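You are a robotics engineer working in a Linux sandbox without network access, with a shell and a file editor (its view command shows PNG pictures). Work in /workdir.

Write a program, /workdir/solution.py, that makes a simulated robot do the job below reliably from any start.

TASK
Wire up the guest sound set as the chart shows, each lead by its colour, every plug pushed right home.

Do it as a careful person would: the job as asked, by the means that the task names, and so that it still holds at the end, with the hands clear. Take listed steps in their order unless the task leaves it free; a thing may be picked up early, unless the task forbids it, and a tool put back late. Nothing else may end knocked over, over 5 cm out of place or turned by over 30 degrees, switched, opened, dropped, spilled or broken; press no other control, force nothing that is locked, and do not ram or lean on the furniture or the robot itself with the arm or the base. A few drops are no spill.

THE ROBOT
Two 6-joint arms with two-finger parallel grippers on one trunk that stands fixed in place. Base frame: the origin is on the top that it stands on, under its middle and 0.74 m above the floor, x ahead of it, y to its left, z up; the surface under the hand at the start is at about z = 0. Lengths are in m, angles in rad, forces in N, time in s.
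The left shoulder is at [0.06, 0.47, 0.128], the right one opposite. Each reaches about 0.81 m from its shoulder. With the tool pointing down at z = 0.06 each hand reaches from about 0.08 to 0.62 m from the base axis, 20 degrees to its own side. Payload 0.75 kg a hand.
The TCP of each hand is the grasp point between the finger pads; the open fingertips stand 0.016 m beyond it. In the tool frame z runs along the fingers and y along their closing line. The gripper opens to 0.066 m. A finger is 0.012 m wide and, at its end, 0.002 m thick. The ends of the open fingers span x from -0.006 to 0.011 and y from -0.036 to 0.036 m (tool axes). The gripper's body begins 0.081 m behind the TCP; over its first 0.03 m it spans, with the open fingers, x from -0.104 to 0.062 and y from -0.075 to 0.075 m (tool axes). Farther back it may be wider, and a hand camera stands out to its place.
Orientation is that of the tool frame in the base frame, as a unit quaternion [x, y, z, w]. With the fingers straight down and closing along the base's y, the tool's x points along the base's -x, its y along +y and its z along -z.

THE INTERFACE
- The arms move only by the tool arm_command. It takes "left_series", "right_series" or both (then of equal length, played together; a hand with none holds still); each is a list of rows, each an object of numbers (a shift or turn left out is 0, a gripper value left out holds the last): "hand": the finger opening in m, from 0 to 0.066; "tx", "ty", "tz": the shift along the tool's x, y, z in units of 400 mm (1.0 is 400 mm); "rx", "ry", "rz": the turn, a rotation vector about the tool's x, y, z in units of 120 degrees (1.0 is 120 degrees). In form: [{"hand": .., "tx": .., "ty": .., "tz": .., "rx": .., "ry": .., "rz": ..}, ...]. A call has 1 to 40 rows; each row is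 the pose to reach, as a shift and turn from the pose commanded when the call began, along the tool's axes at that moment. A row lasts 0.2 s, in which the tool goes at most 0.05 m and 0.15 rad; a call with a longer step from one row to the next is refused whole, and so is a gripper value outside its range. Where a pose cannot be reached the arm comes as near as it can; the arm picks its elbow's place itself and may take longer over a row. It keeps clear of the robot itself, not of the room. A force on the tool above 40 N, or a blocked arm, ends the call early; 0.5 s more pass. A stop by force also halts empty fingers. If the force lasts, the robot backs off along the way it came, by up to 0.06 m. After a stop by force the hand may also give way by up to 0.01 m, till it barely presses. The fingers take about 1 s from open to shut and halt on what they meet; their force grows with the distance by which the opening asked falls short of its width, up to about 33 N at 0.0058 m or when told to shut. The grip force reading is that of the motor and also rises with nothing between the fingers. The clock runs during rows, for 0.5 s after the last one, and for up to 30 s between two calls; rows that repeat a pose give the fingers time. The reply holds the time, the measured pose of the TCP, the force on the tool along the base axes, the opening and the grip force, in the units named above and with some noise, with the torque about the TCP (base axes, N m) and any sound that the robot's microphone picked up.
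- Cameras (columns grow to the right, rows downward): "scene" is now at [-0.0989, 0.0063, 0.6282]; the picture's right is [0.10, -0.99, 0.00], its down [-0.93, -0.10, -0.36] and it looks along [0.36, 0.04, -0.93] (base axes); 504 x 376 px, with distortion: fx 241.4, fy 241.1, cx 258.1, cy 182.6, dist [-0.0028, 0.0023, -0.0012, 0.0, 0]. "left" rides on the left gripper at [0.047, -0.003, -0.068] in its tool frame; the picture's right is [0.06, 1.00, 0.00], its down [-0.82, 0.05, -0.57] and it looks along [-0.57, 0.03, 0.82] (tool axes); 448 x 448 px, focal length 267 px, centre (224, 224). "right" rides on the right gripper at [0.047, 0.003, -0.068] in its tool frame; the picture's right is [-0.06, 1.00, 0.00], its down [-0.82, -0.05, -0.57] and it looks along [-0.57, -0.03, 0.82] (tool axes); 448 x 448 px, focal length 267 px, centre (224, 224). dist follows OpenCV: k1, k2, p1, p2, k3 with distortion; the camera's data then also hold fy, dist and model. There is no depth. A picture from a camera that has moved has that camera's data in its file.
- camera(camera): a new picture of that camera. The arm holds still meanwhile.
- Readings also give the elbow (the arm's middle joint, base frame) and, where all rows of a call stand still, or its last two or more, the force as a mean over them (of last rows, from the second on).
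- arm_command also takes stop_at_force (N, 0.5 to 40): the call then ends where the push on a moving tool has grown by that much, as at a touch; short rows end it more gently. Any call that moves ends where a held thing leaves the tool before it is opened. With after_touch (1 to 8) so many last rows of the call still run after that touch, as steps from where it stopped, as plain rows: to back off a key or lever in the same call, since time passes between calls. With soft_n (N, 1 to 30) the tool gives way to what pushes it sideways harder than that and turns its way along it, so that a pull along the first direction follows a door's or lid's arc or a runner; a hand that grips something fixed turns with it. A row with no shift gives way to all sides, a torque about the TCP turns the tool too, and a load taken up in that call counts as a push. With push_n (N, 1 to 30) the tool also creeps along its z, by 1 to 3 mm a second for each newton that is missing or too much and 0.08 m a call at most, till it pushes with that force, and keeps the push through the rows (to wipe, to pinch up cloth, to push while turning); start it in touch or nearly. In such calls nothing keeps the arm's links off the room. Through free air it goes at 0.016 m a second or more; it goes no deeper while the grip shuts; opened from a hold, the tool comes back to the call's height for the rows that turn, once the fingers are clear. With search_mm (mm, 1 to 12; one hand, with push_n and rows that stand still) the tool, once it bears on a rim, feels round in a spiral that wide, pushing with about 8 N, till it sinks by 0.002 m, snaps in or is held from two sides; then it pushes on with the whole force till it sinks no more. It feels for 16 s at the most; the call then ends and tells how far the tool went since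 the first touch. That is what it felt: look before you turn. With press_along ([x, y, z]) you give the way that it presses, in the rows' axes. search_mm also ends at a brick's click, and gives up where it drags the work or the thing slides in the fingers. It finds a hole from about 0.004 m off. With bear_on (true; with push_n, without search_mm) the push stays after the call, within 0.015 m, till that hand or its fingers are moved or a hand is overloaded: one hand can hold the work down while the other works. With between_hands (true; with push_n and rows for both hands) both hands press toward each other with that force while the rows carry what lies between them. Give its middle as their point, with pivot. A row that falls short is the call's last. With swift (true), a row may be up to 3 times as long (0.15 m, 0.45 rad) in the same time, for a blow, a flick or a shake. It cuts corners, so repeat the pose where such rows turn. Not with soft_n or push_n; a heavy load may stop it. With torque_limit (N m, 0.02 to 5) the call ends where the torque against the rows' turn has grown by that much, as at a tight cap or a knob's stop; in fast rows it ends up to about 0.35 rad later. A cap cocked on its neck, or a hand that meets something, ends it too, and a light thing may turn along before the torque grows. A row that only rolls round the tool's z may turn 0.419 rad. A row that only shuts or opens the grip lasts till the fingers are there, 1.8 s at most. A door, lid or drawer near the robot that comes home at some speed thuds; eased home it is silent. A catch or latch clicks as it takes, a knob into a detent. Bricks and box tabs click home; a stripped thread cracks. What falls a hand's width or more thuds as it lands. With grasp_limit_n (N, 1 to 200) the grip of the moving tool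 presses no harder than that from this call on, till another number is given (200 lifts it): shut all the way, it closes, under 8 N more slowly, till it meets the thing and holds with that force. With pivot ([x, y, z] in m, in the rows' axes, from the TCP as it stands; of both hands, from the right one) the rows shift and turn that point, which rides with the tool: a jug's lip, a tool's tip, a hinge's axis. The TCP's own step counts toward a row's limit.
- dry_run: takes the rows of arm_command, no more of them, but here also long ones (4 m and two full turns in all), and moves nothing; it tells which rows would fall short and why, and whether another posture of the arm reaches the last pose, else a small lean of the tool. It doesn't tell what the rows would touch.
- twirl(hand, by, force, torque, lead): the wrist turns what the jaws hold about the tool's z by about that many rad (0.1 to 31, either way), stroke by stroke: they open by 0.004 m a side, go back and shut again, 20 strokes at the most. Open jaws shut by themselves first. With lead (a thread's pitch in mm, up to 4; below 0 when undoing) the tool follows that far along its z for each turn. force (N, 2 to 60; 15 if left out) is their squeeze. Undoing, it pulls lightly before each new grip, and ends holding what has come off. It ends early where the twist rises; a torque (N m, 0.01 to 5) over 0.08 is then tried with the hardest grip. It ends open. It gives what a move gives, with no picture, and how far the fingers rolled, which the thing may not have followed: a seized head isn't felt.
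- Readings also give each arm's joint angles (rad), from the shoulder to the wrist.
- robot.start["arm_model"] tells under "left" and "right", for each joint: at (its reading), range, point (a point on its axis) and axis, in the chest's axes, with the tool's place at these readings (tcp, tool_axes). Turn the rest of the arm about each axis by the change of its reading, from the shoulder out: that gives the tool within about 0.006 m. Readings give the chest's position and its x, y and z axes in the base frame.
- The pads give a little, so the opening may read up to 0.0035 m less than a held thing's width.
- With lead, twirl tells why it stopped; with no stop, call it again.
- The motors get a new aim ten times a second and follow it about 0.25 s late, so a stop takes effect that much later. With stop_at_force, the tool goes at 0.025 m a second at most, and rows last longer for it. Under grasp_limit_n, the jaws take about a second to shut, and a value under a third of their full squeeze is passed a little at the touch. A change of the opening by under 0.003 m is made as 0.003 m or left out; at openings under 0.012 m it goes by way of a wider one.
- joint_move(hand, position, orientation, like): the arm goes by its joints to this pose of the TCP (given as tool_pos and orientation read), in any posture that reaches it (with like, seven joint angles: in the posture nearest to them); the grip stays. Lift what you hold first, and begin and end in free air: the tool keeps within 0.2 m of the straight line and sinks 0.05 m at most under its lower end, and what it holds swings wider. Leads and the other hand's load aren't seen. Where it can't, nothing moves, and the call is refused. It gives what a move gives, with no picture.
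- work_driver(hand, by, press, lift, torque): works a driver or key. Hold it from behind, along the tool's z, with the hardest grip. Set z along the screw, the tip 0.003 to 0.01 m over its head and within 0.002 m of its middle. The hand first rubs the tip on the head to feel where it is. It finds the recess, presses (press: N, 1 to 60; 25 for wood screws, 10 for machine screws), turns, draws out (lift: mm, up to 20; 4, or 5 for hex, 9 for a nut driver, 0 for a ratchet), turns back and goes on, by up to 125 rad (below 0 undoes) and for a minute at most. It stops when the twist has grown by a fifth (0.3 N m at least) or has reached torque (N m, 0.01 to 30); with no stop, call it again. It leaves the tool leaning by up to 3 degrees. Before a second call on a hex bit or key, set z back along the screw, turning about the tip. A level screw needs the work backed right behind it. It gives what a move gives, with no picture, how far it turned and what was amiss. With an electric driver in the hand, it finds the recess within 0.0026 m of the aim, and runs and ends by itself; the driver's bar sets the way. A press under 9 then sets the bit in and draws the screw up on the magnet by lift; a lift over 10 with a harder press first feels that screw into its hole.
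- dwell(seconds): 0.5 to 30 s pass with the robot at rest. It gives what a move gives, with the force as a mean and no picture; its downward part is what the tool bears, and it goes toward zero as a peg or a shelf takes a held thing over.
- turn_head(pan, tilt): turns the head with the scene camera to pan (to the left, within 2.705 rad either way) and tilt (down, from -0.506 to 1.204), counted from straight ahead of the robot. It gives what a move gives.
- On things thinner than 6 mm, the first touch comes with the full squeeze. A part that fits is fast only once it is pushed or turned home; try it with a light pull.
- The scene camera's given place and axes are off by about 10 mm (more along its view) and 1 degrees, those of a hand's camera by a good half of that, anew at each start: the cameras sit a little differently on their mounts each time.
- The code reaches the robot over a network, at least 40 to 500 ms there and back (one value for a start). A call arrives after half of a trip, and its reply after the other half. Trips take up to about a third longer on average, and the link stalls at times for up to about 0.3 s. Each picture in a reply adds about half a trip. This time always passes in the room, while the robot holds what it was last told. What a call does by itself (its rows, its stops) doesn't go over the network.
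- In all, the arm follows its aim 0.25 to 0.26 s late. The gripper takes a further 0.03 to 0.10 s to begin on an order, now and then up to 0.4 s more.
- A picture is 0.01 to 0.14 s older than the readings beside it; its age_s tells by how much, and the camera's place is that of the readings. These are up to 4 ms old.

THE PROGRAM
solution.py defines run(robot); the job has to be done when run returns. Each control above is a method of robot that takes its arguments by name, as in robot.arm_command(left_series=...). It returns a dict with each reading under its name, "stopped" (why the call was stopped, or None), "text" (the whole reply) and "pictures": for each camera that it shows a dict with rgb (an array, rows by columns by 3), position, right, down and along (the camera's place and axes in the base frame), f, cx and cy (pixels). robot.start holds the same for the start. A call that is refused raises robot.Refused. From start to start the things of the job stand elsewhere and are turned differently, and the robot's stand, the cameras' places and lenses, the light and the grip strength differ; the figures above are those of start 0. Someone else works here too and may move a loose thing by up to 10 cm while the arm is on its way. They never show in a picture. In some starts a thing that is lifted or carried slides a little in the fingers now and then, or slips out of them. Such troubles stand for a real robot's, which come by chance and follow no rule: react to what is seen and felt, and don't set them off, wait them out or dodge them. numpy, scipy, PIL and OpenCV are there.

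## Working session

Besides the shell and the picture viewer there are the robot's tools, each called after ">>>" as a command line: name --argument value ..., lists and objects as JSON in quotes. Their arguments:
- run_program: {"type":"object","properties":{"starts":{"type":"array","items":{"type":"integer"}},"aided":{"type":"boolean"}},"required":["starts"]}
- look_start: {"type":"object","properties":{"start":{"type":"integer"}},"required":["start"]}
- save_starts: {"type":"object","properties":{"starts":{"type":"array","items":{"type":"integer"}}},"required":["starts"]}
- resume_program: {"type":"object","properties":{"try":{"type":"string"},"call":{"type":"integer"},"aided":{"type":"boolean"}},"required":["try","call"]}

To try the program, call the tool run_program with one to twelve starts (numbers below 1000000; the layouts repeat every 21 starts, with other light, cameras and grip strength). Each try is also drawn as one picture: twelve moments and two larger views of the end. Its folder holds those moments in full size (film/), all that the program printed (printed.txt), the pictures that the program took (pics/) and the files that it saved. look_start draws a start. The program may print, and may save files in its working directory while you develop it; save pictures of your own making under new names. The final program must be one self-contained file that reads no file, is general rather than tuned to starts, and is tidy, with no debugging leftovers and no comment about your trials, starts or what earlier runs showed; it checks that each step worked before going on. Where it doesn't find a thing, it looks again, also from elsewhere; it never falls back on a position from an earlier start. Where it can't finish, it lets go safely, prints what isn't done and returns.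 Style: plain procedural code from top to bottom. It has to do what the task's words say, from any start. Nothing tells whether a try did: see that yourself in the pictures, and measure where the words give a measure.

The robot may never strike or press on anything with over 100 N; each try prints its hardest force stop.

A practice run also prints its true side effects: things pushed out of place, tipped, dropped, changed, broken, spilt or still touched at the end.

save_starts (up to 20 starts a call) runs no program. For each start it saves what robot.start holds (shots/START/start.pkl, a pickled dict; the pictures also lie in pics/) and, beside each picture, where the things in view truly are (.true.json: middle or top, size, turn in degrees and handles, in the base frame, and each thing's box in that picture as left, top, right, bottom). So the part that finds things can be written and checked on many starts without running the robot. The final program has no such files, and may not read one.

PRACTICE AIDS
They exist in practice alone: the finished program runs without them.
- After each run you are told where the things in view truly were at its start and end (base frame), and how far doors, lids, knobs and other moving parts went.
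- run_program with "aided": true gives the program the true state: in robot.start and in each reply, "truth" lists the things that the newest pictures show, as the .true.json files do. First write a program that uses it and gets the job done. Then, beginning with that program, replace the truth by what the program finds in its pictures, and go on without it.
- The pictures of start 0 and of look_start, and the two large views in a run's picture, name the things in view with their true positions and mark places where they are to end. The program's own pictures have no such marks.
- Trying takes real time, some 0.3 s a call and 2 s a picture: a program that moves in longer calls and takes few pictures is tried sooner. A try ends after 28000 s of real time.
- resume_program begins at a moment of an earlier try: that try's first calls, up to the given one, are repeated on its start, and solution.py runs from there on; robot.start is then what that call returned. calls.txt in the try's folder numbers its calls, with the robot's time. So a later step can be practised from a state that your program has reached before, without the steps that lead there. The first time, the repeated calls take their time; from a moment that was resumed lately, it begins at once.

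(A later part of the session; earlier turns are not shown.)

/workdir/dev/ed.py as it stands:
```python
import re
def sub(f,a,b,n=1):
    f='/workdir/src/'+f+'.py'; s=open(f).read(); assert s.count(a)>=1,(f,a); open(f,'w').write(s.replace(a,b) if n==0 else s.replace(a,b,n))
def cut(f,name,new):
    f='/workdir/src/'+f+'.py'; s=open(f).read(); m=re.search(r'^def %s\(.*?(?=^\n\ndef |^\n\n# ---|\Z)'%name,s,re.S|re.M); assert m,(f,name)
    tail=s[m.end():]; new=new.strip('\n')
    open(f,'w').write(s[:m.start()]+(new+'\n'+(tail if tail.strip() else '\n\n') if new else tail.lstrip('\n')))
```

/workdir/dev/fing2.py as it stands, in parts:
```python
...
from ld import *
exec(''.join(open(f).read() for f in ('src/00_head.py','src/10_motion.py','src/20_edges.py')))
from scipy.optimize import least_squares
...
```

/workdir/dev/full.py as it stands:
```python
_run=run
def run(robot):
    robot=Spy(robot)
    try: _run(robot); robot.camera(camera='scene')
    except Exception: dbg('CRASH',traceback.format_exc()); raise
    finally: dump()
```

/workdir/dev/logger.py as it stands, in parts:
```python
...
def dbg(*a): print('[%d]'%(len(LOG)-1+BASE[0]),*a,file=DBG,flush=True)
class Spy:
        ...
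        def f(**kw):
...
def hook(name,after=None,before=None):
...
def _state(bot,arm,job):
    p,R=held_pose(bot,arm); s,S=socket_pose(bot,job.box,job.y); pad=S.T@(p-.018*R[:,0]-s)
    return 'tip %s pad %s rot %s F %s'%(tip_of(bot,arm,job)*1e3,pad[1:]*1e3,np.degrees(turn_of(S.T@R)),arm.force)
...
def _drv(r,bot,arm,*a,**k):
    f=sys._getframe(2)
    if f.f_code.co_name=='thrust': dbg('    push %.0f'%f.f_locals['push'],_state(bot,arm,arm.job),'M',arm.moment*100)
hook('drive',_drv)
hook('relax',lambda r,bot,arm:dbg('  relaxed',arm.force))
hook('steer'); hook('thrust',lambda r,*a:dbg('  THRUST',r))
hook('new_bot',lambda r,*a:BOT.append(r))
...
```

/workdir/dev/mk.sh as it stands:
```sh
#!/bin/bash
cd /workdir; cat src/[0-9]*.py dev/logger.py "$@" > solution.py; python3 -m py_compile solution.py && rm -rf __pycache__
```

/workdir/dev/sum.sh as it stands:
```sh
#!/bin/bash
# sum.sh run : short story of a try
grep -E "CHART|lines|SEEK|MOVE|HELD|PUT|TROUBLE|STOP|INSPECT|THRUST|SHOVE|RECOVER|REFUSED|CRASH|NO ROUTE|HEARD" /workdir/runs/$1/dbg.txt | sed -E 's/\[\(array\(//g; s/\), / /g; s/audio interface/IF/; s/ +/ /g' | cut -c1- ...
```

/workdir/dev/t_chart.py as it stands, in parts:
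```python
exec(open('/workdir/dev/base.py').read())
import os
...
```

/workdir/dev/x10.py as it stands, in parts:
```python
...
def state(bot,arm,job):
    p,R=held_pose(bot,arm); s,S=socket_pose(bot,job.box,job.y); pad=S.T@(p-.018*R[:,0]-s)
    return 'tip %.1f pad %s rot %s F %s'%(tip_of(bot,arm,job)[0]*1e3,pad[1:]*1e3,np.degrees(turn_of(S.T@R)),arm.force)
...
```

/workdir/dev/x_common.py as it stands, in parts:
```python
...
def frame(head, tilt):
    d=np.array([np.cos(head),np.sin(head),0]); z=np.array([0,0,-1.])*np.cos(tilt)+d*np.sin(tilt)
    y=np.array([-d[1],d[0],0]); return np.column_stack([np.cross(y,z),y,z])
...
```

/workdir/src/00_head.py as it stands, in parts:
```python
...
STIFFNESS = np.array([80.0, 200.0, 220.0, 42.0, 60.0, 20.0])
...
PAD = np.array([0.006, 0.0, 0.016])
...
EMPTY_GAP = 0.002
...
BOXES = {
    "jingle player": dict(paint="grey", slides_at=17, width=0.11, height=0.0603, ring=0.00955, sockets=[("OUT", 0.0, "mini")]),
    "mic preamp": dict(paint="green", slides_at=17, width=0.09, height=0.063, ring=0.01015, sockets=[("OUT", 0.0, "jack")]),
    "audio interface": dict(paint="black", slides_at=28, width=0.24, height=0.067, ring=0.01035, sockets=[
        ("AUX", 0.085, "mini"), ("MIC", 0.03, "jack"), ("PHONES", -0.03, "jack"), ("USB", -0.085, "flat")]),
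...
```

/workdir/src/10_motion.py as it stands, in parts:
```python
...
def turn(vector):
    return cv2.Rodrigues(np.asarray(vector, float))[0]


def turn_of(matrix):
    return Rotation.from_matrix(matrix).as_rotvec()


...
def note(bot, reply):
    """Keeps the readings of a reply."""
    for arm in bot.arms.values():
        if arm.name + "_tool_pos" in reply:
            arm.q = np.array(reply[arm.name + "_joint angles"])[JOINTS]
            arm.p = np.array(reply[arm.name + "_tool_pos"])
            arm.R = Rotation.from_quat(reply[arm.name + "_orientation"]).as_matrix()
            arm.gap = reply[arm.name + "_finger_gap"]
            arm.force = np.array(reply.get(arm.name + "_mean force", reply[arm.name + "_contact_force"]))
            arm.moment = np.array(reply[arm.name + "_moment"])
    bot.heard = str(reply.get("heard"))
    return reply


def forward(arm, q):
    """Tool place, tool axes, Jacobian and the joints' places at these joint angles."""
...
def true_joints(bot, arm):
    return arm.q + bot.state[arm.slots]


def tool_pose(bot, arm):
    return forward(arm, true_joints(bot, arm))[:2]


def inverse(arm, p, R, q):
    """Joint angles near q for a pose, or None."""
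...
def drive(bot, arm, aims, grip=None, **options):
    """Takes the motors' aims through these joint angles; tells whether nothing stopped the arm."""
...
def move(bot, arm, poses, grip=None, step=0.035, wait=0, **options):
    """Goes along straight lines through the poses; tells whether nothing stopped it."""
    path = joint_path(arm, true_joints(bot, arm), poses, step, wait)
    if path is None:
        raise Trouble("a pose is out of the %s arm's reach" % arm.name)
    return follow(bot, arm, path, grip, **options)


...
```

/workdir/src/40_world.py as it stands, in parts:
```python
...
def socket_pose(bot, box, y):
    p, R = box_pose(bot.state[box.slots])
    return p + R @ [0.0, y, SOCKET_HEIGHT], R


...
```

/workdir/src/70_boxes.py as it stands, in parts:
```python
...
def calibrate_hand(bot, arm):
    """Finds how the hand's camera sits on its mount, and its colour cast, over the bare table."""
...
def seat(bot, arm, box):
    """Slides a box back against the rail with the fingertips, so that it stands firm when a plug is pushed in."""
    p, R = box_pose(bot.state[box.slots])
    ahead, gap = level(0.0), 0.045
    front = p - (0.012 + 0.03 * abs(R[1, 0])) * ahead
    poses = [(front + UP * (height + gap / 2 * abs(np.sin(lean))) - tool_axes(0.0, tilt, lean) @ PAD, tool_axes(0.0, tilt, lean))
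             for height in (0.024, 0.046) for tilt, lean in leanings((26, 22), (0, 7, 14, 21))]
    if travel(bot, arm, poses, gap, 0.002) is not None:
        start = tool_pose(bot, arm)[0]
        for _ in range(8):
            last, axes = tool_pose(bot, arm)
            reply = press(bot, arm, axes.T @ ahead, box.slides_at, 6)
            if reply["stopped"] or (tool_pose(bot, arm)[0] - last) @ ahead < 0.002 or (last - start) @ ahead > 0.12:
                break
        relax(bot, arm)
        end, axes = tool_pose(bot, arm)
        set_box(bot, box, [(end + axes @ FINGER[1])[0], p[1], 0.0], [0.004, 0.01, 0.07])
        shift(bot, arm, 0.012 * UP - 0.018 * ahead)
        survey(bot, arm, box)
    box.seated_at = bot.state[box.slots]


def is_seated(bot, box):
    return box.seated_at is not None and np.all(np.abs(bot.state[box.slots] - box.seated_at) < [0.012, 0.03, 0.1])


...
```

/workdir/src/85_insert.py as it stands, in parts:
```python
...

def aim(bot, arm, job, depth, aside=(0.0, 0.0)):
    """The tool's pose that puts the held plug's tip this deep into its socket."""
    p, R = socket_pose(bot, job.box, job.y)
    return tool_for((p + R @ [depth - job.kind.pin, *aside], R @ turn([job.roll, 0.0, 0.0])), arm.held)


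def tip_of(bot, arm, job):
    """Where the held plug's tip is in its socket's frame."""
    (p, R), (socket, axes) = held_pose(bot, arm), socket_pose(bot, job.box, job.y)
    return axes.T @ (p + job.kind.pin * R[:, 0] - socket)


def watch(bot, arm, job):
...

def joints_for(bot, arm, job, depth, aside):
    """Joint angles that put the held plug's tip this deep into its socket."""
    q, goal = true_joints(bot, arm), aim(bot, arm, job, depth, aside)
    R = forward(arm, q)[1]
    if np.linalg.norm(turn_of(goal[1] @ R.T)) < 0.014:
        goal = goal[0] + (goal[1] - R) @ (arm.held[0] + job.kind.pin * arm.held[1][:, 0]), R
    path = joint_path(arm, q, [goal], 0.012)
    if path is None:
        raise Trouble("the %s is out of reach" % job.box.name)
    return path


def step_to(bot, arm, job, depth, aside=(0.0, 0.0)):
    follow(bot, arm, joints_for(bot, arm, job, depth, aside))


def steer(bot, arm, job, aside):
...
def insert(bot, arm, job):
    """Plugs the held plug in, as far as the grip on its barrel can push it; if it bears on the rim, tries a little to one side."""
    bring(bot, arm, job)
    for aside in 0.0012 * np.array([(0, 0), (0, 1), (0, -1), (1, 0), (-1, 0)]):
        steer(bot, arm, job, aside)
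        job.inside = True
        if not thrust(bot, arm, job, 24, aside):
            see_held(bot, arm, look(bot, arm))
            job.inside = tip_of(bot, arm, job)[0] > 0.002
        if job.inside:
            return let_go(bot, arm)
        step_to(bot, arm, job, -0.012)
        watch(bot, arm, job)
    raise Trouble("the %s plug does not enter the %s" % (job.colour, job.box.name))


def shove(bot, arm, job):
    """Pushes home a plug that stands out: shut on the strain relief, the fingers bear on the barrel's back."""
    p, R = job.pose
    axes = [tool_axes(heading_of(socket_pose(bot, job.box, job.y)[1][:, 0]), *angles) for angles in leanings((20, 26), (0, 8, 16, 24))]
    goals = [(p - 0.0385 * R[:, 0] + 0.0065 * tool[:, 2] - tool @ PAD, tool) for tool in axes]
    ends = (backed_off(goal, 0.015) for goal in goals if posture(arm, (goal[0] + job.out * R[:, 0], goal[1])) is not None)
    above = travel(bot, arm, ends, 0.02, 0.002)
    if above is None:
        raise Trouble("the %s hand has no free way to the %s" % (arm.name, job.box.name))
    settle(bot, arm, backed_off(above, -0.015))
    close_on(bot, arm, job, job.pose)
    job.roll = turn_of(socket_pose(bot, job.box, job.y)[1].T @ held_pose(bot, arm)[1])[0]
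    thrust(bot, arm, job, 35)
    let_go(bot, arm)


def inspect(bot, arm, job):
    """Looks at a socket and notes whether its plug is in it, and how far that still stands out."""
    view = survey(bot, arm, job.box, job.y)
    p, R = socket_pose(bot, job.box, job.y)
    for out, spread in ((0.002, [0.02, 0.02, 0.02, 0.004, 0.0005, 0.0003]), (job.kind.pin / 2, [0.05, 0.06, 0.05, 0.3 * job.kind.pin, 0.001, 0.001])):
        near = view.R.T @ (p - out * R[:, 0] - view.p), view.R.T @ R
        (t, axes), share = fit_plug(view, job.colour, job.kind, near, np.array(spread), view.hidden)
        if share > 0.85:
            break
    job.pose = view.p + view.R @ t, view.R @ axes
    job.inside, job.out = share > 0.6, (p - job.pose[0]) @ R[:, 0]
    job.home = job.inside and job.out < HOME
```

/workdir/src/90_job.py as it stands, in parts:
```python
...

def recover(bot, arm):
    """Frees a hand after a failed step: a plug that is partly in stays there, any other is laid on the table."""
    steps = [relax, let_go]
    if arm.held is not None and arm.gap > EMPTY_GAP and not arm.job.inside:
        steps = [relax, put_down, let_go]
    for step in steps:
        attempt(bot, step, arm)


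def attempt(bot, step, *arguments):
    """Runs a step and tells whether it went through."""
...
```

```bash
cd /workdir && python3 - <<'E'
import sys; sys.path.insert(0,'/workdir/dev')
from ed import *
cut('10_motion','press','')
cut('10_motion','relax','''
def thrust(bot, arm, start, point, way, stride, far, most):
    """Pushes a point of the tool (tool frame) along a way that begins at a pose; tells whether something snapped.

    It ends at a snap, after going so far, or where the force that most(distance) allows gets no farther. The soft joints
    are aimed at the straight line, each strained by just its share of the force, so that the hand does not push sideways.
    """
    def come():
        p, R = tool_pose(bot, arm)
        return (p + R @ point - start[0] - start[1] @ point) @ way

    done, force, snapped = come(), 0.0, False
    for _ in range(40):
        q = inverse(arm, start[0] + (done + stride) * way, start[1], true_joints(bot, arm))
        if q is None:
            break
        jacobian = forward(arm, q)[2]
        strain = jacobian.T @ np.r_[way, np.cross(start[1] @ point, way)] * force / STIFFNESS
        lead = arm.band * np.clip(2 * np.linalg.solve(jacobian, np.r_[way, 0.0, 0.0, 0.0]), -1, 1)
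        free = drive(bot, arm, [q - bot.state[arm.slots] + lead + strain])
        last, done, snapped = done, come(), "snap" in bot.heard
        force = max(0.0, force + 3 * (last + stride - done) / stride)
        if snapped or not free or done > far or force > most(done):
            break
    drive(bot, arm, np.linspace(arm.aim, arm.q, 4)[1:])
    return snapped
''')
sub('10_motion','''            arm.moment = np.array(reply[arm.name + "_moment"])
''','')
sub('10_motion','''np.array(reply.get(arm.name + "_mean force", reply[arm.name + "_contact_force"]))''','''np.array(reply[arm.name + "_contact_force"])''')
cut('85_insert','aim','''
def aim(bot, arm, job, depth, aside=(0.0, 0.0)):
    """The tool's pose that puts the held plug's tip this deep into its socket. A very small turn is not worth making."""
    (p, R), axes = socket_pose(bot, job.box, job.y), tool_pose(bot, arm)[1]
    wanted = R @ turn([job.roll, 0.0, 0.0]) @ arm.held[1].T
    axes = axes if np.linalg.norm(turn_of(wanted @ axes.T)) < 0.014 else wanted
    return p + R @ [depth, *aside] - axes @ held_tip(arm), axes
''')
sub('85_insert','def aim(','''def held_tip(arm):
    return arm.held[0] + arm.job.kind.pin * arm.held[1][:, 0]


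def aim(''')
cut('85_insert','tip_of','''
def tip_of(bot, arm, job):
    """Where the held plug's tip is in its socket's frame."""
    (p, R), (socket, axes) = tool_pose(bot, arm), socket_pose(bot, job.box, job.y)
    return axes.T @ (p + R @ held_tip(arm) - socket)
''')
cut('85_insert','joints_for','')
cut('85_insert','step_to','''
def step_to(bot, arm, job, depth, aside=(0.0, 0.0)):
    move(bot, arm, [aim(bot, arm, job, depth, aside)], step=0.012)
''')
cut('85_insert','thrust','''
def push_in(bot, arm, job, most, aside=(0.0, 0.0)):
    """Pushes the held plug along its socket's axis, lightly till the pin has entered; tells whether it snapped home."""
    return thrust(bot, arm, aim(bot, arm, job, 0.0, aside), held_tip(arm), socket_pose(bot, job.box, job.y)[1][:, 0],
                  0.0025, job.kind.pin + 0.005, lambda depth: most if depth > 0.002 else 12)
''')
sub('85_insert','not thrust(bot, arm, job, 24, aside)','not push_in(bot, arm, job, 24, aside)')
sub('85_insert','    thrust(bot, arm, job, 35)','    push_in(bot, arm, job, 35)')
s=open('/workdir/src/70_boxes.py').read()
i=s.index('        start = tool_pose(bot, arm)[0]'); j=s.index('        end, axes = tool_pose')
s=s[:i]+'        thrust(bot, arm, tool_pose(bot, arm), PAD, ahead, 0.008, 0.15, lambda distance: box.push)\n'+s[j:]
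open('/workdir/src/70_boxes.py','w').write(s)
sub('00_head','slides_at=17','push=12',0); sub('00_head','slides_at=28','push=22')
sub('70_boxes','[0.012, 0.03, 0.1]','[0.018, 0.03, 0.1]')
cut('90_job','recover','''
def recover(bot, arm):
    """Frees a hand after a failed step: a plug that is partly in stays there, any other is laid on the table."""
    holding = arm.held is not None and arm.gap > EMPTY_GAP and not arm.job.inside
    if not (holding and attempt(bot, put_down, arm)):
        attempt(bot, let_go, arm)
''')
sub('90_job','''    inspect(bot, arm, job)
    if not job.home and''','''    if arm.mount is None:
        calibrate_hand(bot, arm)
    inspect(bot, arm, job)
    if not job.home and''')
s=open('/workdir/dev/logger.py').read()
s=s.replace("""    if f.f_code.co_name=='thrust': dbg('    push %.0f'%f.f_locals['push'],_state(bot,arm,arm.job),'M',arm.moment*100)""","""    if f.f_code.co_name=='thrust': dbg('    push %.0f'%f.f_locals['force'],_state(bot,arm,arm.job) if arm.job else (tool_pose(bot,arm)[0]*1e3,arm.force))""")
s=s.replace("hook('thrust',lambda r,*a:dbg('  THRUST',r))","hook('push_in',lambda r,*a:dbg('  THRUST',r))")
open('/workdir/dev/logger.py','w').write(s)
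E
dev/mk.sh dev/full.py
```

```text
(no output)
```

>>> run_program --starts '[1,2,4,5,6,10]' --aided true

```text
start 1: the program ran to its end; ended at 654 s after 454 calls; force stops 0; side effects: none; picture: runs/024_start1/film.png
truly, at the start (base frame, m): yellow lead middle [0.226, 0.295, 0.003]; yellow plug middle [0.145, 0.176, 0.006], turned 155.0 degrees; yellow plug middle [0.183, 0.158, 0.006], turned 155.0 degrees; red lead middle [0.288, 0.298, 0.035]; red plug middle [0.233, 0.164, 0.007], turned 171.0 degrees; red plug middle [0.275, 0.158, 0.007], turned 171.0 degrees; blue lead middle [0.17, -0.26, 0.003]; blue plug middle [0.238, -0.124, 0.007], turned -35.0 degrees; blue plug middle [0.273, -0.148, 0.007], turned -35.0 degrees; purple lead middle [0.084, -0.223, 0.003]; purple plug middle [0.103, -0.083, 0.006], turned -16.0 degrees; purple plug middle [0.143, -0.094, 0.006], turned -16.0 degrees; headphone amp middle [0.368, -0.179, 0.037], turned -91.0 degrees; mic preamp middle [0.368, 0.203, 0.037], turned -95.0 degrees; jingle player middle [0.343, 0.333, 0.032], turned -84.0 degrees; field recorder middle [0.38, -0.315, 0.031], turned -90.0 degrees
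truly, at the end (base frame, m): yellow lead middle [0.189, 0.213, 0.013]; yellow plug middle [0.318, 0.095, 0.03], turned -90.0 degrees; yellow plug middle [0.318, 0.332, 0.03], turned -88.0 degrees; red lead middle [0.267, 0.209, 0.028]; red plug middle [0.326, 0.04, 0.03], turned -91.0 degrees; red plug middle [0.326, 0.202, 0.03], turned -91.0 degrees; blue lead middle [0.271, -0.191, 0.028]; blue plug middle [0.326, -0.02, 0.03], turned -89.0 degrees; blue plug middle [0.326, -0.18, 0.03], turned -89.0 degrees; purple lead middle [0.19, -0.194, 0.013]; purple plug middle [0.315, -0.075, 0.03], turned -90.0 degrees; purple plug middle [0.315, -0.314, 0.03], turned -91.0 degrees; field recorder middle [0.381, -0.315, 0.031], turned -90.0 degrees; jingle player middle [0.381, 0.333, 0.032], turned -90.0 degrees; mic preamp middle [0.381, 0.202, 0.037], turned -90.0 degrees; headphone amp middle [0.381, -0.18, 0.037], turned -90.0 degrees

start 2: the program ran to its end; ended at 630 s after 474 calls; force stops 0; side effects: none; picture: runs/024_start2/film.png
truly, at the start (base frame, m): yellow lead middle [0.225, 0.239, 0.003]; yellow plug middle [0.256, 0.098, 0.006], turned -159.0 degrees; yellow plug middle [0.295, 0.113, 0.006], turned -159.0 degrees; red lead middle [0.349, 0.284, 0.003]; red plug middle [0.361, 0.135, 0.007], turned -173.0 degrees; red plug middle [0.403, 0.14, 0.007], turned -173.0 degrees; blue lead middle [0.319, -0.12, 0.003]; blue plug middle [0.331, 0.032, 0.007], turned -13.0 degrees; blue plug middle [0.372, 0.022, 0.007], turned -12.0 degrees; purple lead middle [0.237, -0.194, 0.003]; purple plug middle [0.232, -0.052, 0.006], turned -6.0 degrees; purple plug middle [0.273, -0.057, 0.006], turned -6.0 degrees;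 headphone amp middle [0.469, -0.127, 0.037], turned -81.0 degrees; audio interface middle [0.48, 0.06, 0.039], turned -90.0 degrees; mic preamp middle [0.448, 0.25, 0.037], turned -99.0 degrees; field recorder middle [0.471, -0.261, 0.031], turned -90.0 degrees
truly, at the end (base frame, m): yellow lead middle [0.289, 0.258, 0.013]; yellow plug middle [0.418, 0.145, 0.03], turned -90.0 degrees; yellow plug middle [0.418, 0.381, 0.03], turned -90.0 degrees; red lead middle [0.301, 0.219, 0.012]; red plug middle [0.426, 0.09, 0.03], turned -90.0 degrees; red plug middle [0.426, 0.246, 0.03], turned -90.0 degrees; blue lead middle [0.314, -0.113, 0.014]; blue plug middle [0.426, 0.03, 0.03], turned -90.0 degrees; blue plug middle [0.425, -0.125, 0.03], turned -89.0 degrees; purple lead middle [0.289, -0.142, 0.012]; purple plug middle [0.415, -0.025, 0.03], turned -90.0 degrees; purple plug middle [0.415, -0.26, 0.03], turned -91.0 degrees; jingle player middle [0.481, 0.381, 0.032], turned -90.0 degrees; field recorder middle [0.481, -0.261, 0.031], turned -90.0 degrees; mic preamp middle [0.481, 0.246, 0.037], turned -90.0 degrees; headphone amp middle [0.481, -0.124, 0.037], turned -90.0 degrees

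start 4: the program ran to its end; ended at 761 s after 598 calls; force stops 0; side effects: none; picture: runs/024_start4/film.png
truly, at the start (base frame, m): yellow lead middle [0.099, 0.192, 0.003]; yellow plug middle [0.097, 0.048, 0.006], turned -172.0 degrees; yellow plug middle [0.139, 0.054, 0.006], turned -172.0 degrees; red lead middle [0.219, 0.258, 0.003]; red plug middle [0.219, 0.106, 0.007], turned -172.0 degrees; red plug middle [0.26, 0.112, 0.007], turned -172.0 degrees; blue lead middle [0.297, -0.187, 0.041]; blue plug middle [0.254, -0.06, 0.007], turned -5.0 degrees; blue plug middle [0.297, -0.064, 0.007], turned -5.0 degrees; purple lead middle [0.211, -0.165, 0.003]; purple plug middle [0.131, -0.049, 0.006], turned 26.0 degrees; purple plug middle [0.169, -0.03, 0.006], turned 26.0 degrees; headphone amp middle [0.34, -0.186, 0.037], turned -99.0 degrees; audio interface middle [0.38, 0.01, 0.039], turned -90.0 degrees; wiring chart middle [0.536, -0.045, 0.139], turned -91.0 degrees; mic preamp middle [0.37, 0.199, 0.037], turned -90.0 degrees
truly, at the end (base frame, m): yellow lead middle [0.189, 0.217, 0.014]; yellow plug middle [0.318, 0.095, 0.03], turned -90.0 degrees; yellow plug middle [0.317, 0.336, 0.03], turned -90.0 degrees; red lead middle [0.182, 0.13, 0.012]; red plug middle [0.326, 0.04, 0.03], turned -90.0 degrees; red plug middle [0.326, 0.198, 0.03], turned -90.0 degrees; blue lead middle [0.219, -0.162, 0.019]; blue plug middle [0.326, -0.02, 0.03], turned -90.0 degrees; blue plug middle [0.326, -0.189, 0.03], turned -90.0 degrees; purple lead middle [0.193, -0.206, 0.013]; purple plug middle [0.316, -0.075, 0.03], turned -90.0 degrees; purple plug middle [0.316, -0.334, 0.03], turned -90.0 degrees; field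 recorder middle [0.381, -0.335, 0.031], turned -90.0 degrees; jingle player middle [0.381, 0.336, 0.032], turned -90.0 degrees; headphone amp middle [0.381, -0.189, 0.037], turned -90.0 degrees; mic preamp middle [0.381, 0.198, 0.037], turned -90.0 degrees

start 5: the program ran to its end; ended at 773 s after 535 calls; force stops 0; side effects: none; picture: runs/024_start5/film.png
truly, at the start (base frame, m): yellow lead middle [0.256, 0.185, 0.003]; yellow plug middle [0.226, 0.042, 0.006], turned 177.0 degrees; yellow plug middle [0.268, 0.043, 0.006], turned 177.0 degrees; red lead middle [0.29, 0.29, 0.004]; red plug middle [0.265, 0.141, 0.007], turned 176.0 degrees; red plug middle [0.306, 0.139, 0.007], turned 177.0 degrees; blue lead middle [0.312, -0.188, 0.003]; blue plug middle [0.254, -0.049, 0.007], turned 16.0 degrees; blue plug middle [0.294, -0.036, 0.007], turned 17.0 degrees; purple lead middle [0.188, -0.185, 0.003]; purple plug middle [0.149, -0.049, 0.006], turned 8.0 degrees; purple plug middle [0.191, -0.044, 0.006], turned 8.0 degrees; headphone amp middle [0.425, -0.184, 0.037], turned -93.0 degrees; mic preamp middle [0.43, 0.205, 0.037], turned -90.0 degrees; audio interface middle [0.401, 0.015, 0.039], turned -80.0 degrees; field recorder middle [0.409, -0.317, 0.031], turned -93.0 degrees
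truly, at the end (base frame, m): yellow lead middle [0.238, 0.222, 0.015]; yellow plug middle [0.368, 0.105, 0.03], turned -90.0 degrees; yellow plug middle [0.368, 0.336, 0.03], turned -90.0 degrees; red lead middle [0.238, 0.161, 0.013]; red plug middle [0.376, 0.05, 0.03], turned -90.0 degrees; red plug middle [0.375, 0.205, 0.03], turned -90.0 degrees; blue lead middle [0.235, -0.117, 0.013]; blue plug middle [0.376, -0.01, 0.03], turned -90.0 degrees; blue plug middle [0.376, -0.185, 0.03], turned -90.0 degrees; purple lead middle [0.242, -0.197, 0.013]; purple plug middle [0.365, -0.065, 0.03], turned -89.0 degrees; purple plug middle [0.366, -0.318, 0.03], turned -90.0 degrees; jingle player middle [0.431, 0.336, 0.032], turned -90.0 degrees; field recorder middle [0.431, -0.318, 0.031], turned -90.0 degrees; mic preamp middle [0.431, 0.205, 0.037], turned -90.0 degrees; headphone amp middle [0.431, -0.185, 0.037], turned -90.0 degrees

start 6: the program ran to its end; ended at 760 s after 579 calls; force stops 0; side effects: none; picture: runs/024_start6/film.png
truly, at the start (base frame, m): yellow lead middle [0.228, 0.192, 0.003]; yellow plug middle [0.199, 0.064, 0.006], turned 154.0 degrees; yellow plug middle [0.236, 0.046, 0.006], turned 154.0 degrees; red lead middle [0.256, 0.33, 0.003]; red plug middle [0.253, 0.182, 0.007], turned 178.0 degrees; red plug middle [0.295, 0.181, 0.007], turned 178.0 degrees; blue lead middle [0.232, -0.186, 0.003]; blue plug middle [0.217, -0.035, 0.007], turned -2.0 degrees; blue plug middle [0.259, -0.037, 0.007], turned -2.0 degrees; purple lead middle [0.144, -0.119, 0.003]; purple plug middle [0.108, 0.018, 0.006], turned 6.0 degrees; purple plug middle [0.15, 0.022, 0.006], turned 6.0 degrees; headphone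 amp middle [0.341, -0.078, 0.037], turned -88.0 degrees; audio interface middle [0.38, 0.11, 0.039], turned -90.0 degrees; mic preamp middle [0.355, 0.309, 0.037], turned -81.0 degrees; jingle player middle [0.38, 0.435, 0.032], turned -90.0 degrees
truly, at the end (base frame, m): yellow lead middle [0.227, 0.315, 0.024]; yellow plug middle [0.318, 0.195, 0.03], turned -91.0 degrees; yellow plug middle [0.317, 0.435, 0.03], turned -90.0 degrees; red lead middle [0.186, 0.234, 0.013]; red plug middle [0.326, 0.14, 0.03], turned -90.0 degrees; red plug middle [0.326, 0.31, 0.03], turned -90.0 degrees; blue lead middle [0.208, -0.058, 0.013]; blue plug middle [0.326, 0.08, 0.03], turned -90.0 degrees; blue plug middle [0.326, -0.077, 0.03], turned -89.0 degrees; purple lead middle [0.188, -0.087, 0.012]; purple plug middle [0.315, 0.025, 0.03], turned -90.0 degrees; purple plug middle [0.316, -0.199, 0.03], turned -90.0 degrees; jingle player middle [0.381, 0.435, 0.032], turned -90.0 degrees; mic preamp middle [0.381, 0.31, 0.037], turned -90.0 degrees; field recorder middle [0.381, -0.199, 0.031], turned -90.0 degrees; audio interface middle [0.381, 0.11, 0.039], turned -90.0 degrees

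start 10: the program ran to its end; ended at 663 s after 464 calls; force stops 0; side effects: none; picture: runs/024_start10/film.png
truly, at the start (base frame, m): yellow lead middle [0.128, 0.184, 0.003]; yellow plug middle [0.078, 0.049, 0.006], turned 168.0 degrees; yellow plug middle [0.119, 0.04, 0.006], turned 168.0 degrees; red lead middle [0.231, 0.249, 0.003]; red plug middle [0.223, 0.098, 0.007], turned -175.0 degrees; red plug middle [0.265, 0.101, 0.007], turned -175.0 degrees; blue lead middle [0.241, -0.229, 0.003]; blue plug middle [0.209, -0.08, 0.007], turned 4.0 degrees; blue plug middle [0.251, -0.077, 0.007], turned 4.0 degrees; purple lead middle [0.108, -0.174, 0.003]; purple plug middle [0.128, -0.034, 0.006], turned -16.0 degrees; purple plug middle [0.168, -0.046, 0.006], turned -16.0 degrees; mic preamp middle [0.38, 0.205, 0.037], turned -90.0 degrees; headphone amp middle [0.356, -0.185, 0.037], turned -92.0 degrees; audio interface middle [0.348, 0.017, 0.039], turned -87.0 degrees; wiring chart middle [0.538, -0.003, 0.139], turned -90.0 degrees
truly, at the end (base frame, m): yellow lead middle [0.188, 0.213, 0.013]; yellow plug middle [0.318, 0.101, 0.03], turned -90.0 degrees; yellow plug middle [0.318, 0.335, 0.03], turned -90.0 degrees; red lead middle [0.191, 0.155, 0.015]; red plug middle [0.326, 0.046, 0.03], turned -90.0 degrees; red plug middle [0.326, 0.205, 0.03], turned -90.0 degrees; blue lead middle [0.203, -0.15, 0.013]; blue plug middle [0.326, -0.014, 0.03], turned -90.0 degrees; blue plug middle [0.326, -0.184, 0.03], turned -90.0 degrees; purple lead middle [0.191, -0.188, 0.013]; purple plug middle [0.315, -0.069, 0.029], turned -90.0 degrees; purple plug middle [0.315, -0.315, 0.03], turned -90.0 degrees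; jingle player middle [0.381, 0.334, 0.032], turned -90.0 degrees; field recorder middle [0.381, -0.315, 0.031], turned -90.0 degrees; mic preamp middle [0.381, 0.205, 0.037], turned -90.0 degrees; headphone amp middle [0.381, -0.184, 0.037], turned -90.0 degrees
```

```bash
cd /workdir; ls runs | tail -12; wc -l src/*.py; cat dev/sum.sh; cat dev/mk.sh; for s in 1 2 4 5 6 10; do echo "== $s"; dev/sum.sh 024_start$s | grep -E "TROUBLE|RECOVER|SHOVE|MOVE|STOP|REFUSED|NO ROUTE|lines" | cut -c1-200; done
```

```text
022_start1
022_start12
022_start2
022_start5
023_start0
023_start12
024_start1
024_start10
024_start2
024_start4
024_start5
024_start6
   59 src/00_head.py
  206 src/10_motion.py
  182 src/20_edges.py
   42 src/30_fingers.py
  102 src/40_world.py
  128 src/50_plugs.py
   57 src/55_scene.py
   53 src/57_chart.py
  125 src/60_room.py
   81 src/70_boxes.py
  207 src/80_pick.py
  117 src/85_insert.py
   66 src/90_job.py
 1425 total
#!/bin/bash
# sum.sh run : short story of a try
grep -E "CHART|lines|SEEK|MOVE|HELD|PUT|TROUBLE|STOP|INSPECT|THRUST|SHOVE|RECOVER|REFUSED|CRASH|NO ROUTE|HEARD" /workdir/runs/$1/dbg.txt | sed -E 's/\[\(array\(//g; s/\), / /g; s/audio interface/IF/; s/ +/ /g' | cut -c1-${2:-130}
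#!/bin/bash
cd /workdir; cat src/[0-9]*.py dev/logger.py "$@" > solution.py; python3 -m py_compile solution.py && rm -rf __pycache__
== 1
[6] lines [(-75, 0.32 (-5, 0.42 (-77, 0.37 (-2, 0.37 (116, 0.29 (63, 0.34 (103, 0.23 (62, 0.32)]
[137] grasp MOVE st -5 gap 28 tilt 15 lean 0 floor 0.7 turn 0 cords 617
== 2
[6] lines [(-77, 0.28 (-8, 0.39 (-77, 0.32 (-4, 0.44 (122, 0.29 (63, 0.24 (112, 0.19 (61, 0.29)]
== 4
[6] lines [(-72, 0.29 (-8, 0.25 (-73, 0.28 (-1, 0.27 (110, 0.2 (63, 0.25 (90, 0.2 (64, 0.24)]
[35] STOP stopped in row 2 (left hand): the arm was blocked (hand on something outside); the commanded pose is now the m
[421] grasp MOVE st -19 gap 32 tilt 3 lean 0 floor 4.2 turn 0 cords 481
[436] grasp MOVE st -19 gap 32 tilt 3 lean 0 floor 4.2 turn 0 cords 456
[449] grasp MOVE st -19 gap 32 tilt 3 lean 0 floor 4.2 turn 0 cords 585
[464] grasp MOVE st -19 gap 32 tilt 3 lean 0 floor 4.2 turn 0 cords 517
[473] TROUBLE in connect the purple plug cannot be taken squarely
[473] RECOVER the purple plug cannot be taken squarely
== 5
[6] lines [(-73, 0.29 (-6, 0.38 (-76, 0.39 (-2, 0.43 (114, 0.26 (64, 0.32 (114, 0.29 (64, 0.32)]
[39] STOP stopped in row 1 (left hand): the arm was blocked (hand on something outside); the commanded pose is now the m
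[405] SHOVE
[420] SHOVE
[426] STOP stopped in row 2 (right hand): the held thing left the tool; the commanded pose is now the measured one
== 6
[6] lines [(-74, 0.23 (-5, 0.34 (-76, 0.42 (-3, 0.49 (117, 0.35 (62, 0.39 (107, 0.29 (62, 0.37)]
[160] grasp MOVE st -19 gap 28 tilt 3 lean 0 floor 4.2 turn 0 cords 348
[500] TROUBLE in steer the purple plug does not come onto its socket
[500] RECOVER the purple plug does not come onto its socket
[518] TROUBLE in connect the purple plug has no free way to the IF
[518] RECOVER the purple plug has no free way to the IF
== 10
[6] lines [(-76, 0.37 (-3, 0.37 (-77, 0.4 (-1, 0.38 (120, 0.34 (66, 0.33 (108, 0.25 (64, 0.3)]
[39] STOP stopped in row 2 (left hand): the arm was blocked (hand on something outside); the commanded pose is now the m
[361] grasp MOVE st -46 gap 20 tilt 15 lean 0 floor 0.7 turn 0 cords 461
```

```bash
cd /workdir; cat src/00_head.py src/10_motion.py
```

```text
"""Wires up the guest sound set: four leads, eight plugs, each steered home by the hand's camera."""

from itertools import product
from types import SimpleNamespace

import cv2
import numpy as np
from scipy.spatial.transform import Rotation

UP = np.array([0.0, 0.0, 1.0])
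JOINTS = [0, 1, 3, 4, 5, 6]
DEAD_BAND = np.array([0.0062, 0.0098, 0.0068, 0.0026, 0.0017, 0.0056])
STIFFNESS = np.array([80.0, 200.0, 220.0, 42.0, 60.0, 20.0])
FINGER = np.array([[-0.0161, 0.0046, -0.03], [0.0007, 0.0, 0.016], [0.011, 0.0, 0.016], [0.0181, 0.0171, -0.02]])
PAD = np.array([0.006, 0.0, 0.016])
TRAVEL_HEIGHTS = {False: (0.09, 0.13, 0.2), True: (0.06, 0.085, 0.12)}
ELBOW_ROOM = 0.105
HEAD_POSES = ((0.0, 1.08), (0.15, 0.95), (-0.15, 1.18), (-0.1, 0.85))
# Where a hand looks for plugs: so far before the interface, so far to its own side, and its heading in degrees.
LOOKOUTS = ((0.11, 0.22, -90), (0.2, 0.18, 10), (0.2, 0.05, -10), (0.05, 0.1, -130), (0.1, 0.1, 70), (0.11, -0.02, -90), (0.2, -0.15, -20))
EMPTY_GAP = 0.002
HOME = 0.0018

# A box's frame: the middle of its front's lower edge, x into the box. Sockets are (label, y, kind).
BOX_DEPTH, BOX_ROUNDING, SOCKET_HEIGHT = 0.1, 0.0055, 0.0304
BOXES = {
    "jingle player": dict(paint="grey", push=12, width=0.11, height=0.0603, ring=0.00955, sockets=[("OUT", 0.0, "mini")]),
    "mic preamp": dict(paint="green", push=12, width=0.09, height=0.063, ring=0.01015, sockets=[("OUT", 0.0, "jack")]),
    "audio interface": dict(paint="black", push=22, width=0.24, height=0.067, ring=0.01035, sockets=[
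        ("AUX", 0.085, "mini"), ("MIC", 0.03, "jack"), ("PHONES", -0.03, "jack"), ("USB", -0.085, "flat")]),
    "headphone amp": dict(paint="orange", push=12, width=0.09, height=0.0635, ring=0.00995, sockets=[("IN", 0.0, "jack")]),
    "field recorder": dict(paint="grey", push=12, width=0.11, height=0.061, ring=0.01002, sockets=[("USB", 0.0, "flat")]),
}

# Where the chart draws the sockets, if its green panel is at -1 and its orange one at 1.
CHART_SOCKETS = (-1.67, -1.0, -0.45, -0.16, 0.15, 0.43, 1.0, 1.67)

# A plug's frame: the middle of its barrel's front, x along the pin. Sizes across are half sizes.
BARREL, RELIEF = 0.03, 0.01
KINDS = {
    "mini": SimpleNamespace(flat=False, across=(0.0059, 0.0059), pin=0.014, hole=(0.00219, 0.00219)),
    "jack": SimpleNamespace(flat=False, across=(0.00685, 0.00685), pin=0.03, hole=(0.00363, 0.00363)),
    "flat": SimpleNamespace(flat=True, across=(0.00895, 0.0056), pin=0.009, hole=(0.00663, 0.00281)),
}

# hue: the way from the table's colour in (log red/green, log blue/green); tint: weights that bring the colour out;
# ink: the angle of that way, from the paper's colour, for its line on the chart.
COLOURS = {
    "red": SimpleNamespace(hue=(1.05, 0.24), tint=(1.0, -1.2, 0.0), ink=-0.03),
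    "yellow": SimpleNamespace(hue=(0.0, -1.0), tint=(0.0, 1.0, -1.2), ink=-1.3),
    "blue": SimpleNamespace(hue=(-0.9, 0.87), tint=(-1.0, 0.0, 1.0), ink=1.98),
    "purple": SimpleNamespace(hue=(0.55, 1.34), tint=(0.0, -1.0, 1.0), ink=1.12),
}


class Trouble(Exception):
    """A step did not work out."""


# ---------------------------------------------------------------- arms

def turn(vector):
    return cv2.Rodrigues(np.asarray(vector, float))[0]


def turn_of(matrix):
    return Rotation.from_matrix(matrix).as_rotvec()


def unit(vector):
    return vector / np.linalg.norm(vector, axis=-1, keepdims=True)


def level(heading):
    return np.array([np.cos(heading), np.sin(heading), 0.0])


def heading_of(vector):
    return np.arctan2(vector[1], vector[0])


def wrap(angle):
    return (angle + np.pi) % (2 * np.pi) - np.pi


def tool_axes(heading, tilt, lean=0.0):
    """Fingers down, tipped forward by tilt; lean moves the wrist to the right of the heading."""
    ahead, side = level(heading), level(heading + np.pi / 2)
    z = np.sin(tilt) * ahead - np.cos(tilt) * UP
    return turn(ahead * lean) @ np.column_stack([np.cross(side, z), side, z])


def new_arm(bot, name):
    model, chest = bot.robot.start["arm_model"][name], np.array(bot.robot.start["chest position"])
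    return SimpleNamespace(
        name=name, side=1 if name == "left" else -1, band=DEAD_BAND, held=None, job=None, mount=None, wood=None, seen_at=None,
        slots=np.arange(6) + (0 if name == "left" else 6),
        at=np.array(model["at"])[JOINTS], range=np.array(model["range"])[JOINTS],
        point=np.array(model["point"])[JOINTS] + chest, axis=unit(np.array(model["axis"])[JOINTS]),
        tcp=np.array(model["tcp"]) + chest,
        axes=Rotation.from_matrix(np.array(model["tool_axes"]).T).as_matrix())


def note(bot, reply):
    """Keeps the readings of a reply."""
    for arm in bot.arms.values():
        if arm.name + "_tool_pos" in reply:
            arm.q = np.array(reply[arm.name + "_joint angles"])[JOINTS]
            arm.p = np.array(reply[arm.name + "_tool_pos"])
            arm.R = Rotation.from_quat(reply[arm.name + "_orientation"]).as_matrix()
            arm.gap = reply[arm.name + "_finger_gap"]
            arm.force = np.array(reply[arm.name + "_contact_force"])
    bot.heard = str(reply.get("heard"))
    return reply


def forward(arm, q):
    """Tool place, tool axes, Jacobian and the joints' places at these joint angles."""
    R, t = np.eye(3), np.zeros(3)
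    axes, points = np.empty((6, 3)), np.empty((6, 3))
    for i in range(6):
        axes[i], points[i] = R @ arm.axis[i], R @ arm.point[i] + t
        step = turn(axes[i] * (q[i] - arm.at[i]))
        R, t = step @ R, step @ (t - points[i]) + points[i]
    p = R @ arm.tcp + t
    return p, R @ arm.axes, np.vstack([np.cross(axes, p - points).T, axes.T]), points


def true_joints(bot, arm):
    return arm.q + bot.state[arm.slots]


def tool_pose(bot, arm):
    return forward(arm, true_joints(bot, arm))[:2]


def inverse(arm, p, R, q):
    """Joint angles near q for a pose, or None."""
    q = q.copy()
    for _ in range(30):
        here, axes, jacobian, _ = forward(arm, q)
        miss = np.r_[p - here, turn_of(R @ axes.T)]
        if np.abs(miss).max() < 2e-5:
            return q if np.all((q > arm.range[:, 0] + 0.02) & (q < arm.range[:, 1] - 0.02)) else None
        step = np.linalg.solve(jacobian.T @ jacobian + 1e-6 * np.eye(6), jacobian.T @ miss)
        q += step / max(1.0, np.abs(step).max() / 0.4)
    return None


def sag(arm, q):
    """How far the motors' aims must lie off the joint angles to bear the arm's weight."""
    _, _, jacobian, points = forward(arm, q)
    axes = jacobian[3:].T
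    lever = lambda joint, place: np.cross(axes[joint], place - points[joint])[2]
    hand = points[5]
    return np.array([0.0, 0.045 * lever(1, (points[2] + 2 * hand) / 3), 0.028 * lever(2, hand), 0.0, 0.0, 0.0])


def joint_path(arm, q, poses, step=0.035, wait=0):
    """Joint angles, one set a row, along straight lines through the poses; None if out of reach."""
    p0, R0 = forward(arm, q)[:2]
    path = []
    for p, R in poses:
        swing = turn_of(R @ R0.T)
        count = int(max(1, np.ceil(np.linalg.norm(p - p0) / step), np.ceil(np.linalg.norm(swing) / 0.11)))
        for k in range(1, count + 1):
            last, q = q, inverse(arm, p0 + (p - p0) * k / count, turn(swing * k / count) @ R0, q)
            if q is None or np.abs(q - last).max() > 0.7:
                return None
            path.append(q)
        path += [q] * wait * (count > 1 and p is not poses[-1][0])
        p0, R0 = p, R
    return path


def row_to(origin, pose, grip):
    shift = origin[1].T @ (pose[0] - origin[0]) / 0.4
    swing = turn_of(origin[1].T @ pose[1]) / np.radians(120)
    row = dict(zip(("tx", "ty", "tz", "rx", "ry", "rz"), map(float, np.r_[shift, swing])))
    return row if grip is None else {**row, "hand": float(grip)}


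def command(bot, arm, rows, **options):
    return note(bot, bot.robot.arm_command(**{arm.name + "_series": rows}, **options))


def drive(bot, arm, aims, grip=None, **options):
    """Takes the motors' aims through these joint angles; tells whether nothing stopped the arm."""
    pose_of = lambda q: forward(arm, q + sag(arm, q))[:2]
    last, origin, rows = arm.aim, pose_of(arm.aim), []
    for aim in aims:
        before, after = pose_of(last), pose_of(aim)
        if np.linalg.norm(after[0] - before[0]) > 0.048 or np.linalg.norm(turn_of(after[1] @ before[1].T)) > 0.145:
            rows.append(row_to(origin, pose_of((last + aim) / 2), grip))
        rows.append(row_to(origin, after, grip))
        last = aim
    stopped = command(bot, arm, rows + rows[-1:], **options)["stopped"]
    arm.aim = arm.q if stopped else last
    return not stopped


def follow(bot, arm, path, grip=None, **options):
    """Plays a joint path. Each joint's aim leads it by the dead band of its friction, which is learnt on the way."""
    for first in range(0, len(path), 18):
        before = q = arm.q
        old = np.clip(arm.aim - q, -arm.band, arm.band)
        lead, aims = old, []
        for goal in np.array(path[first:first + 18]) - bot.state[arm.slots]:
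            lead = np.where(np.abs(goal - q) > 0.0006, arm.band * np.sign(goal - q), lead)
            aims.append(goal + lead)
            q = goal
        if not drive(bot, arm, aims, grip, **options):
            return False
        if np.abs(q - before).max() < 0.08 and np.linalg.norm(arm.force) < 8:
            learnt = arm.band + 0.35 * (q - arm.q) * np.sign(lead) * (lead * old < 0)
            arm.band = np.clip(learnt, 0.7 * DEAD_BAND, 1.7 * DEAD_BAND)
        stuck = np.abs(arm.q - before) < 0.0008
        arm.aim = arm.q + np.clip(lead + np.where(stuck, q - arm.q, 0.0), -arm.band, arm.band)
    return True


def move(bot, arm, poses, grip=None, step=0.035, wait=0, **options):
    """Goes along straight lines through the poses; tells whether nothing stopped it."""
    path = joint_path(arm, true_joints(bot, arm), poses, step, wait)
    if path is None:
        raise Trouble("a pose is out of the %s arm's reach" % arm.name)
    return follow(bot, arm, path, grip, **options)


def shift(bot, arm, by, grip=None, **options):
    p, R = tool_pose(bot, arm)
    return move(bot, arm, [(p + by, R)], grip, **options)


def set_grip(bot, arm, opening, force=200):
    command(bot, arm, [{"hand": float(opening)}], grasp_limit_n=force)


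def thrust(bot, arm, start, point, way, stride, far, most):
    """Pushes a point of the tool (tool frame) along a way that begins at a pose; tells whether something snapped.

    It ends at a snap, after going so far, or where the force that most(distance) allows gets no farther. The soft joints
    are aimed at the straight line, each strained by just its share of the force, so that the hand does not push sideways.
    """
    def come():
        p, R = tool_pose(bot, arm)
        return (p + R @ point - start[0] - start[1] @ point) @ way

    done, force, snapped = come(), 0.0, False
    for _ in range(40):
        q = inverse(arm, start[0] + (done + stride) * way, start[1], true_joints(bot, arm))
        if q is None:
            break
        jacobian = forward(arm, q)[2]
        strain = jacobian.T @ np.r_[way, np.cross(start[1] @ point, way)] * force / STIFFNESS
        lead = arm.band * np.clip(2 * np.linalg.solve(jacobian, np.r_[way, 0.0, 0.0, 0.0]), -1, 1)
        free = drive(bot, arm, [q - bot.state[arm.slots] + lead + strain])
        last, done, snapped = done, come(), "snap" in bot.heard
        force = max(0.0, force + 3 * (last + stride - done) / stride)
        if snapped or not free or done > far or force > most(done):
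            break
    drive(bot, arm, np.linspace(arm.aim, arm.q, 4)[1:])
    return snapped
```

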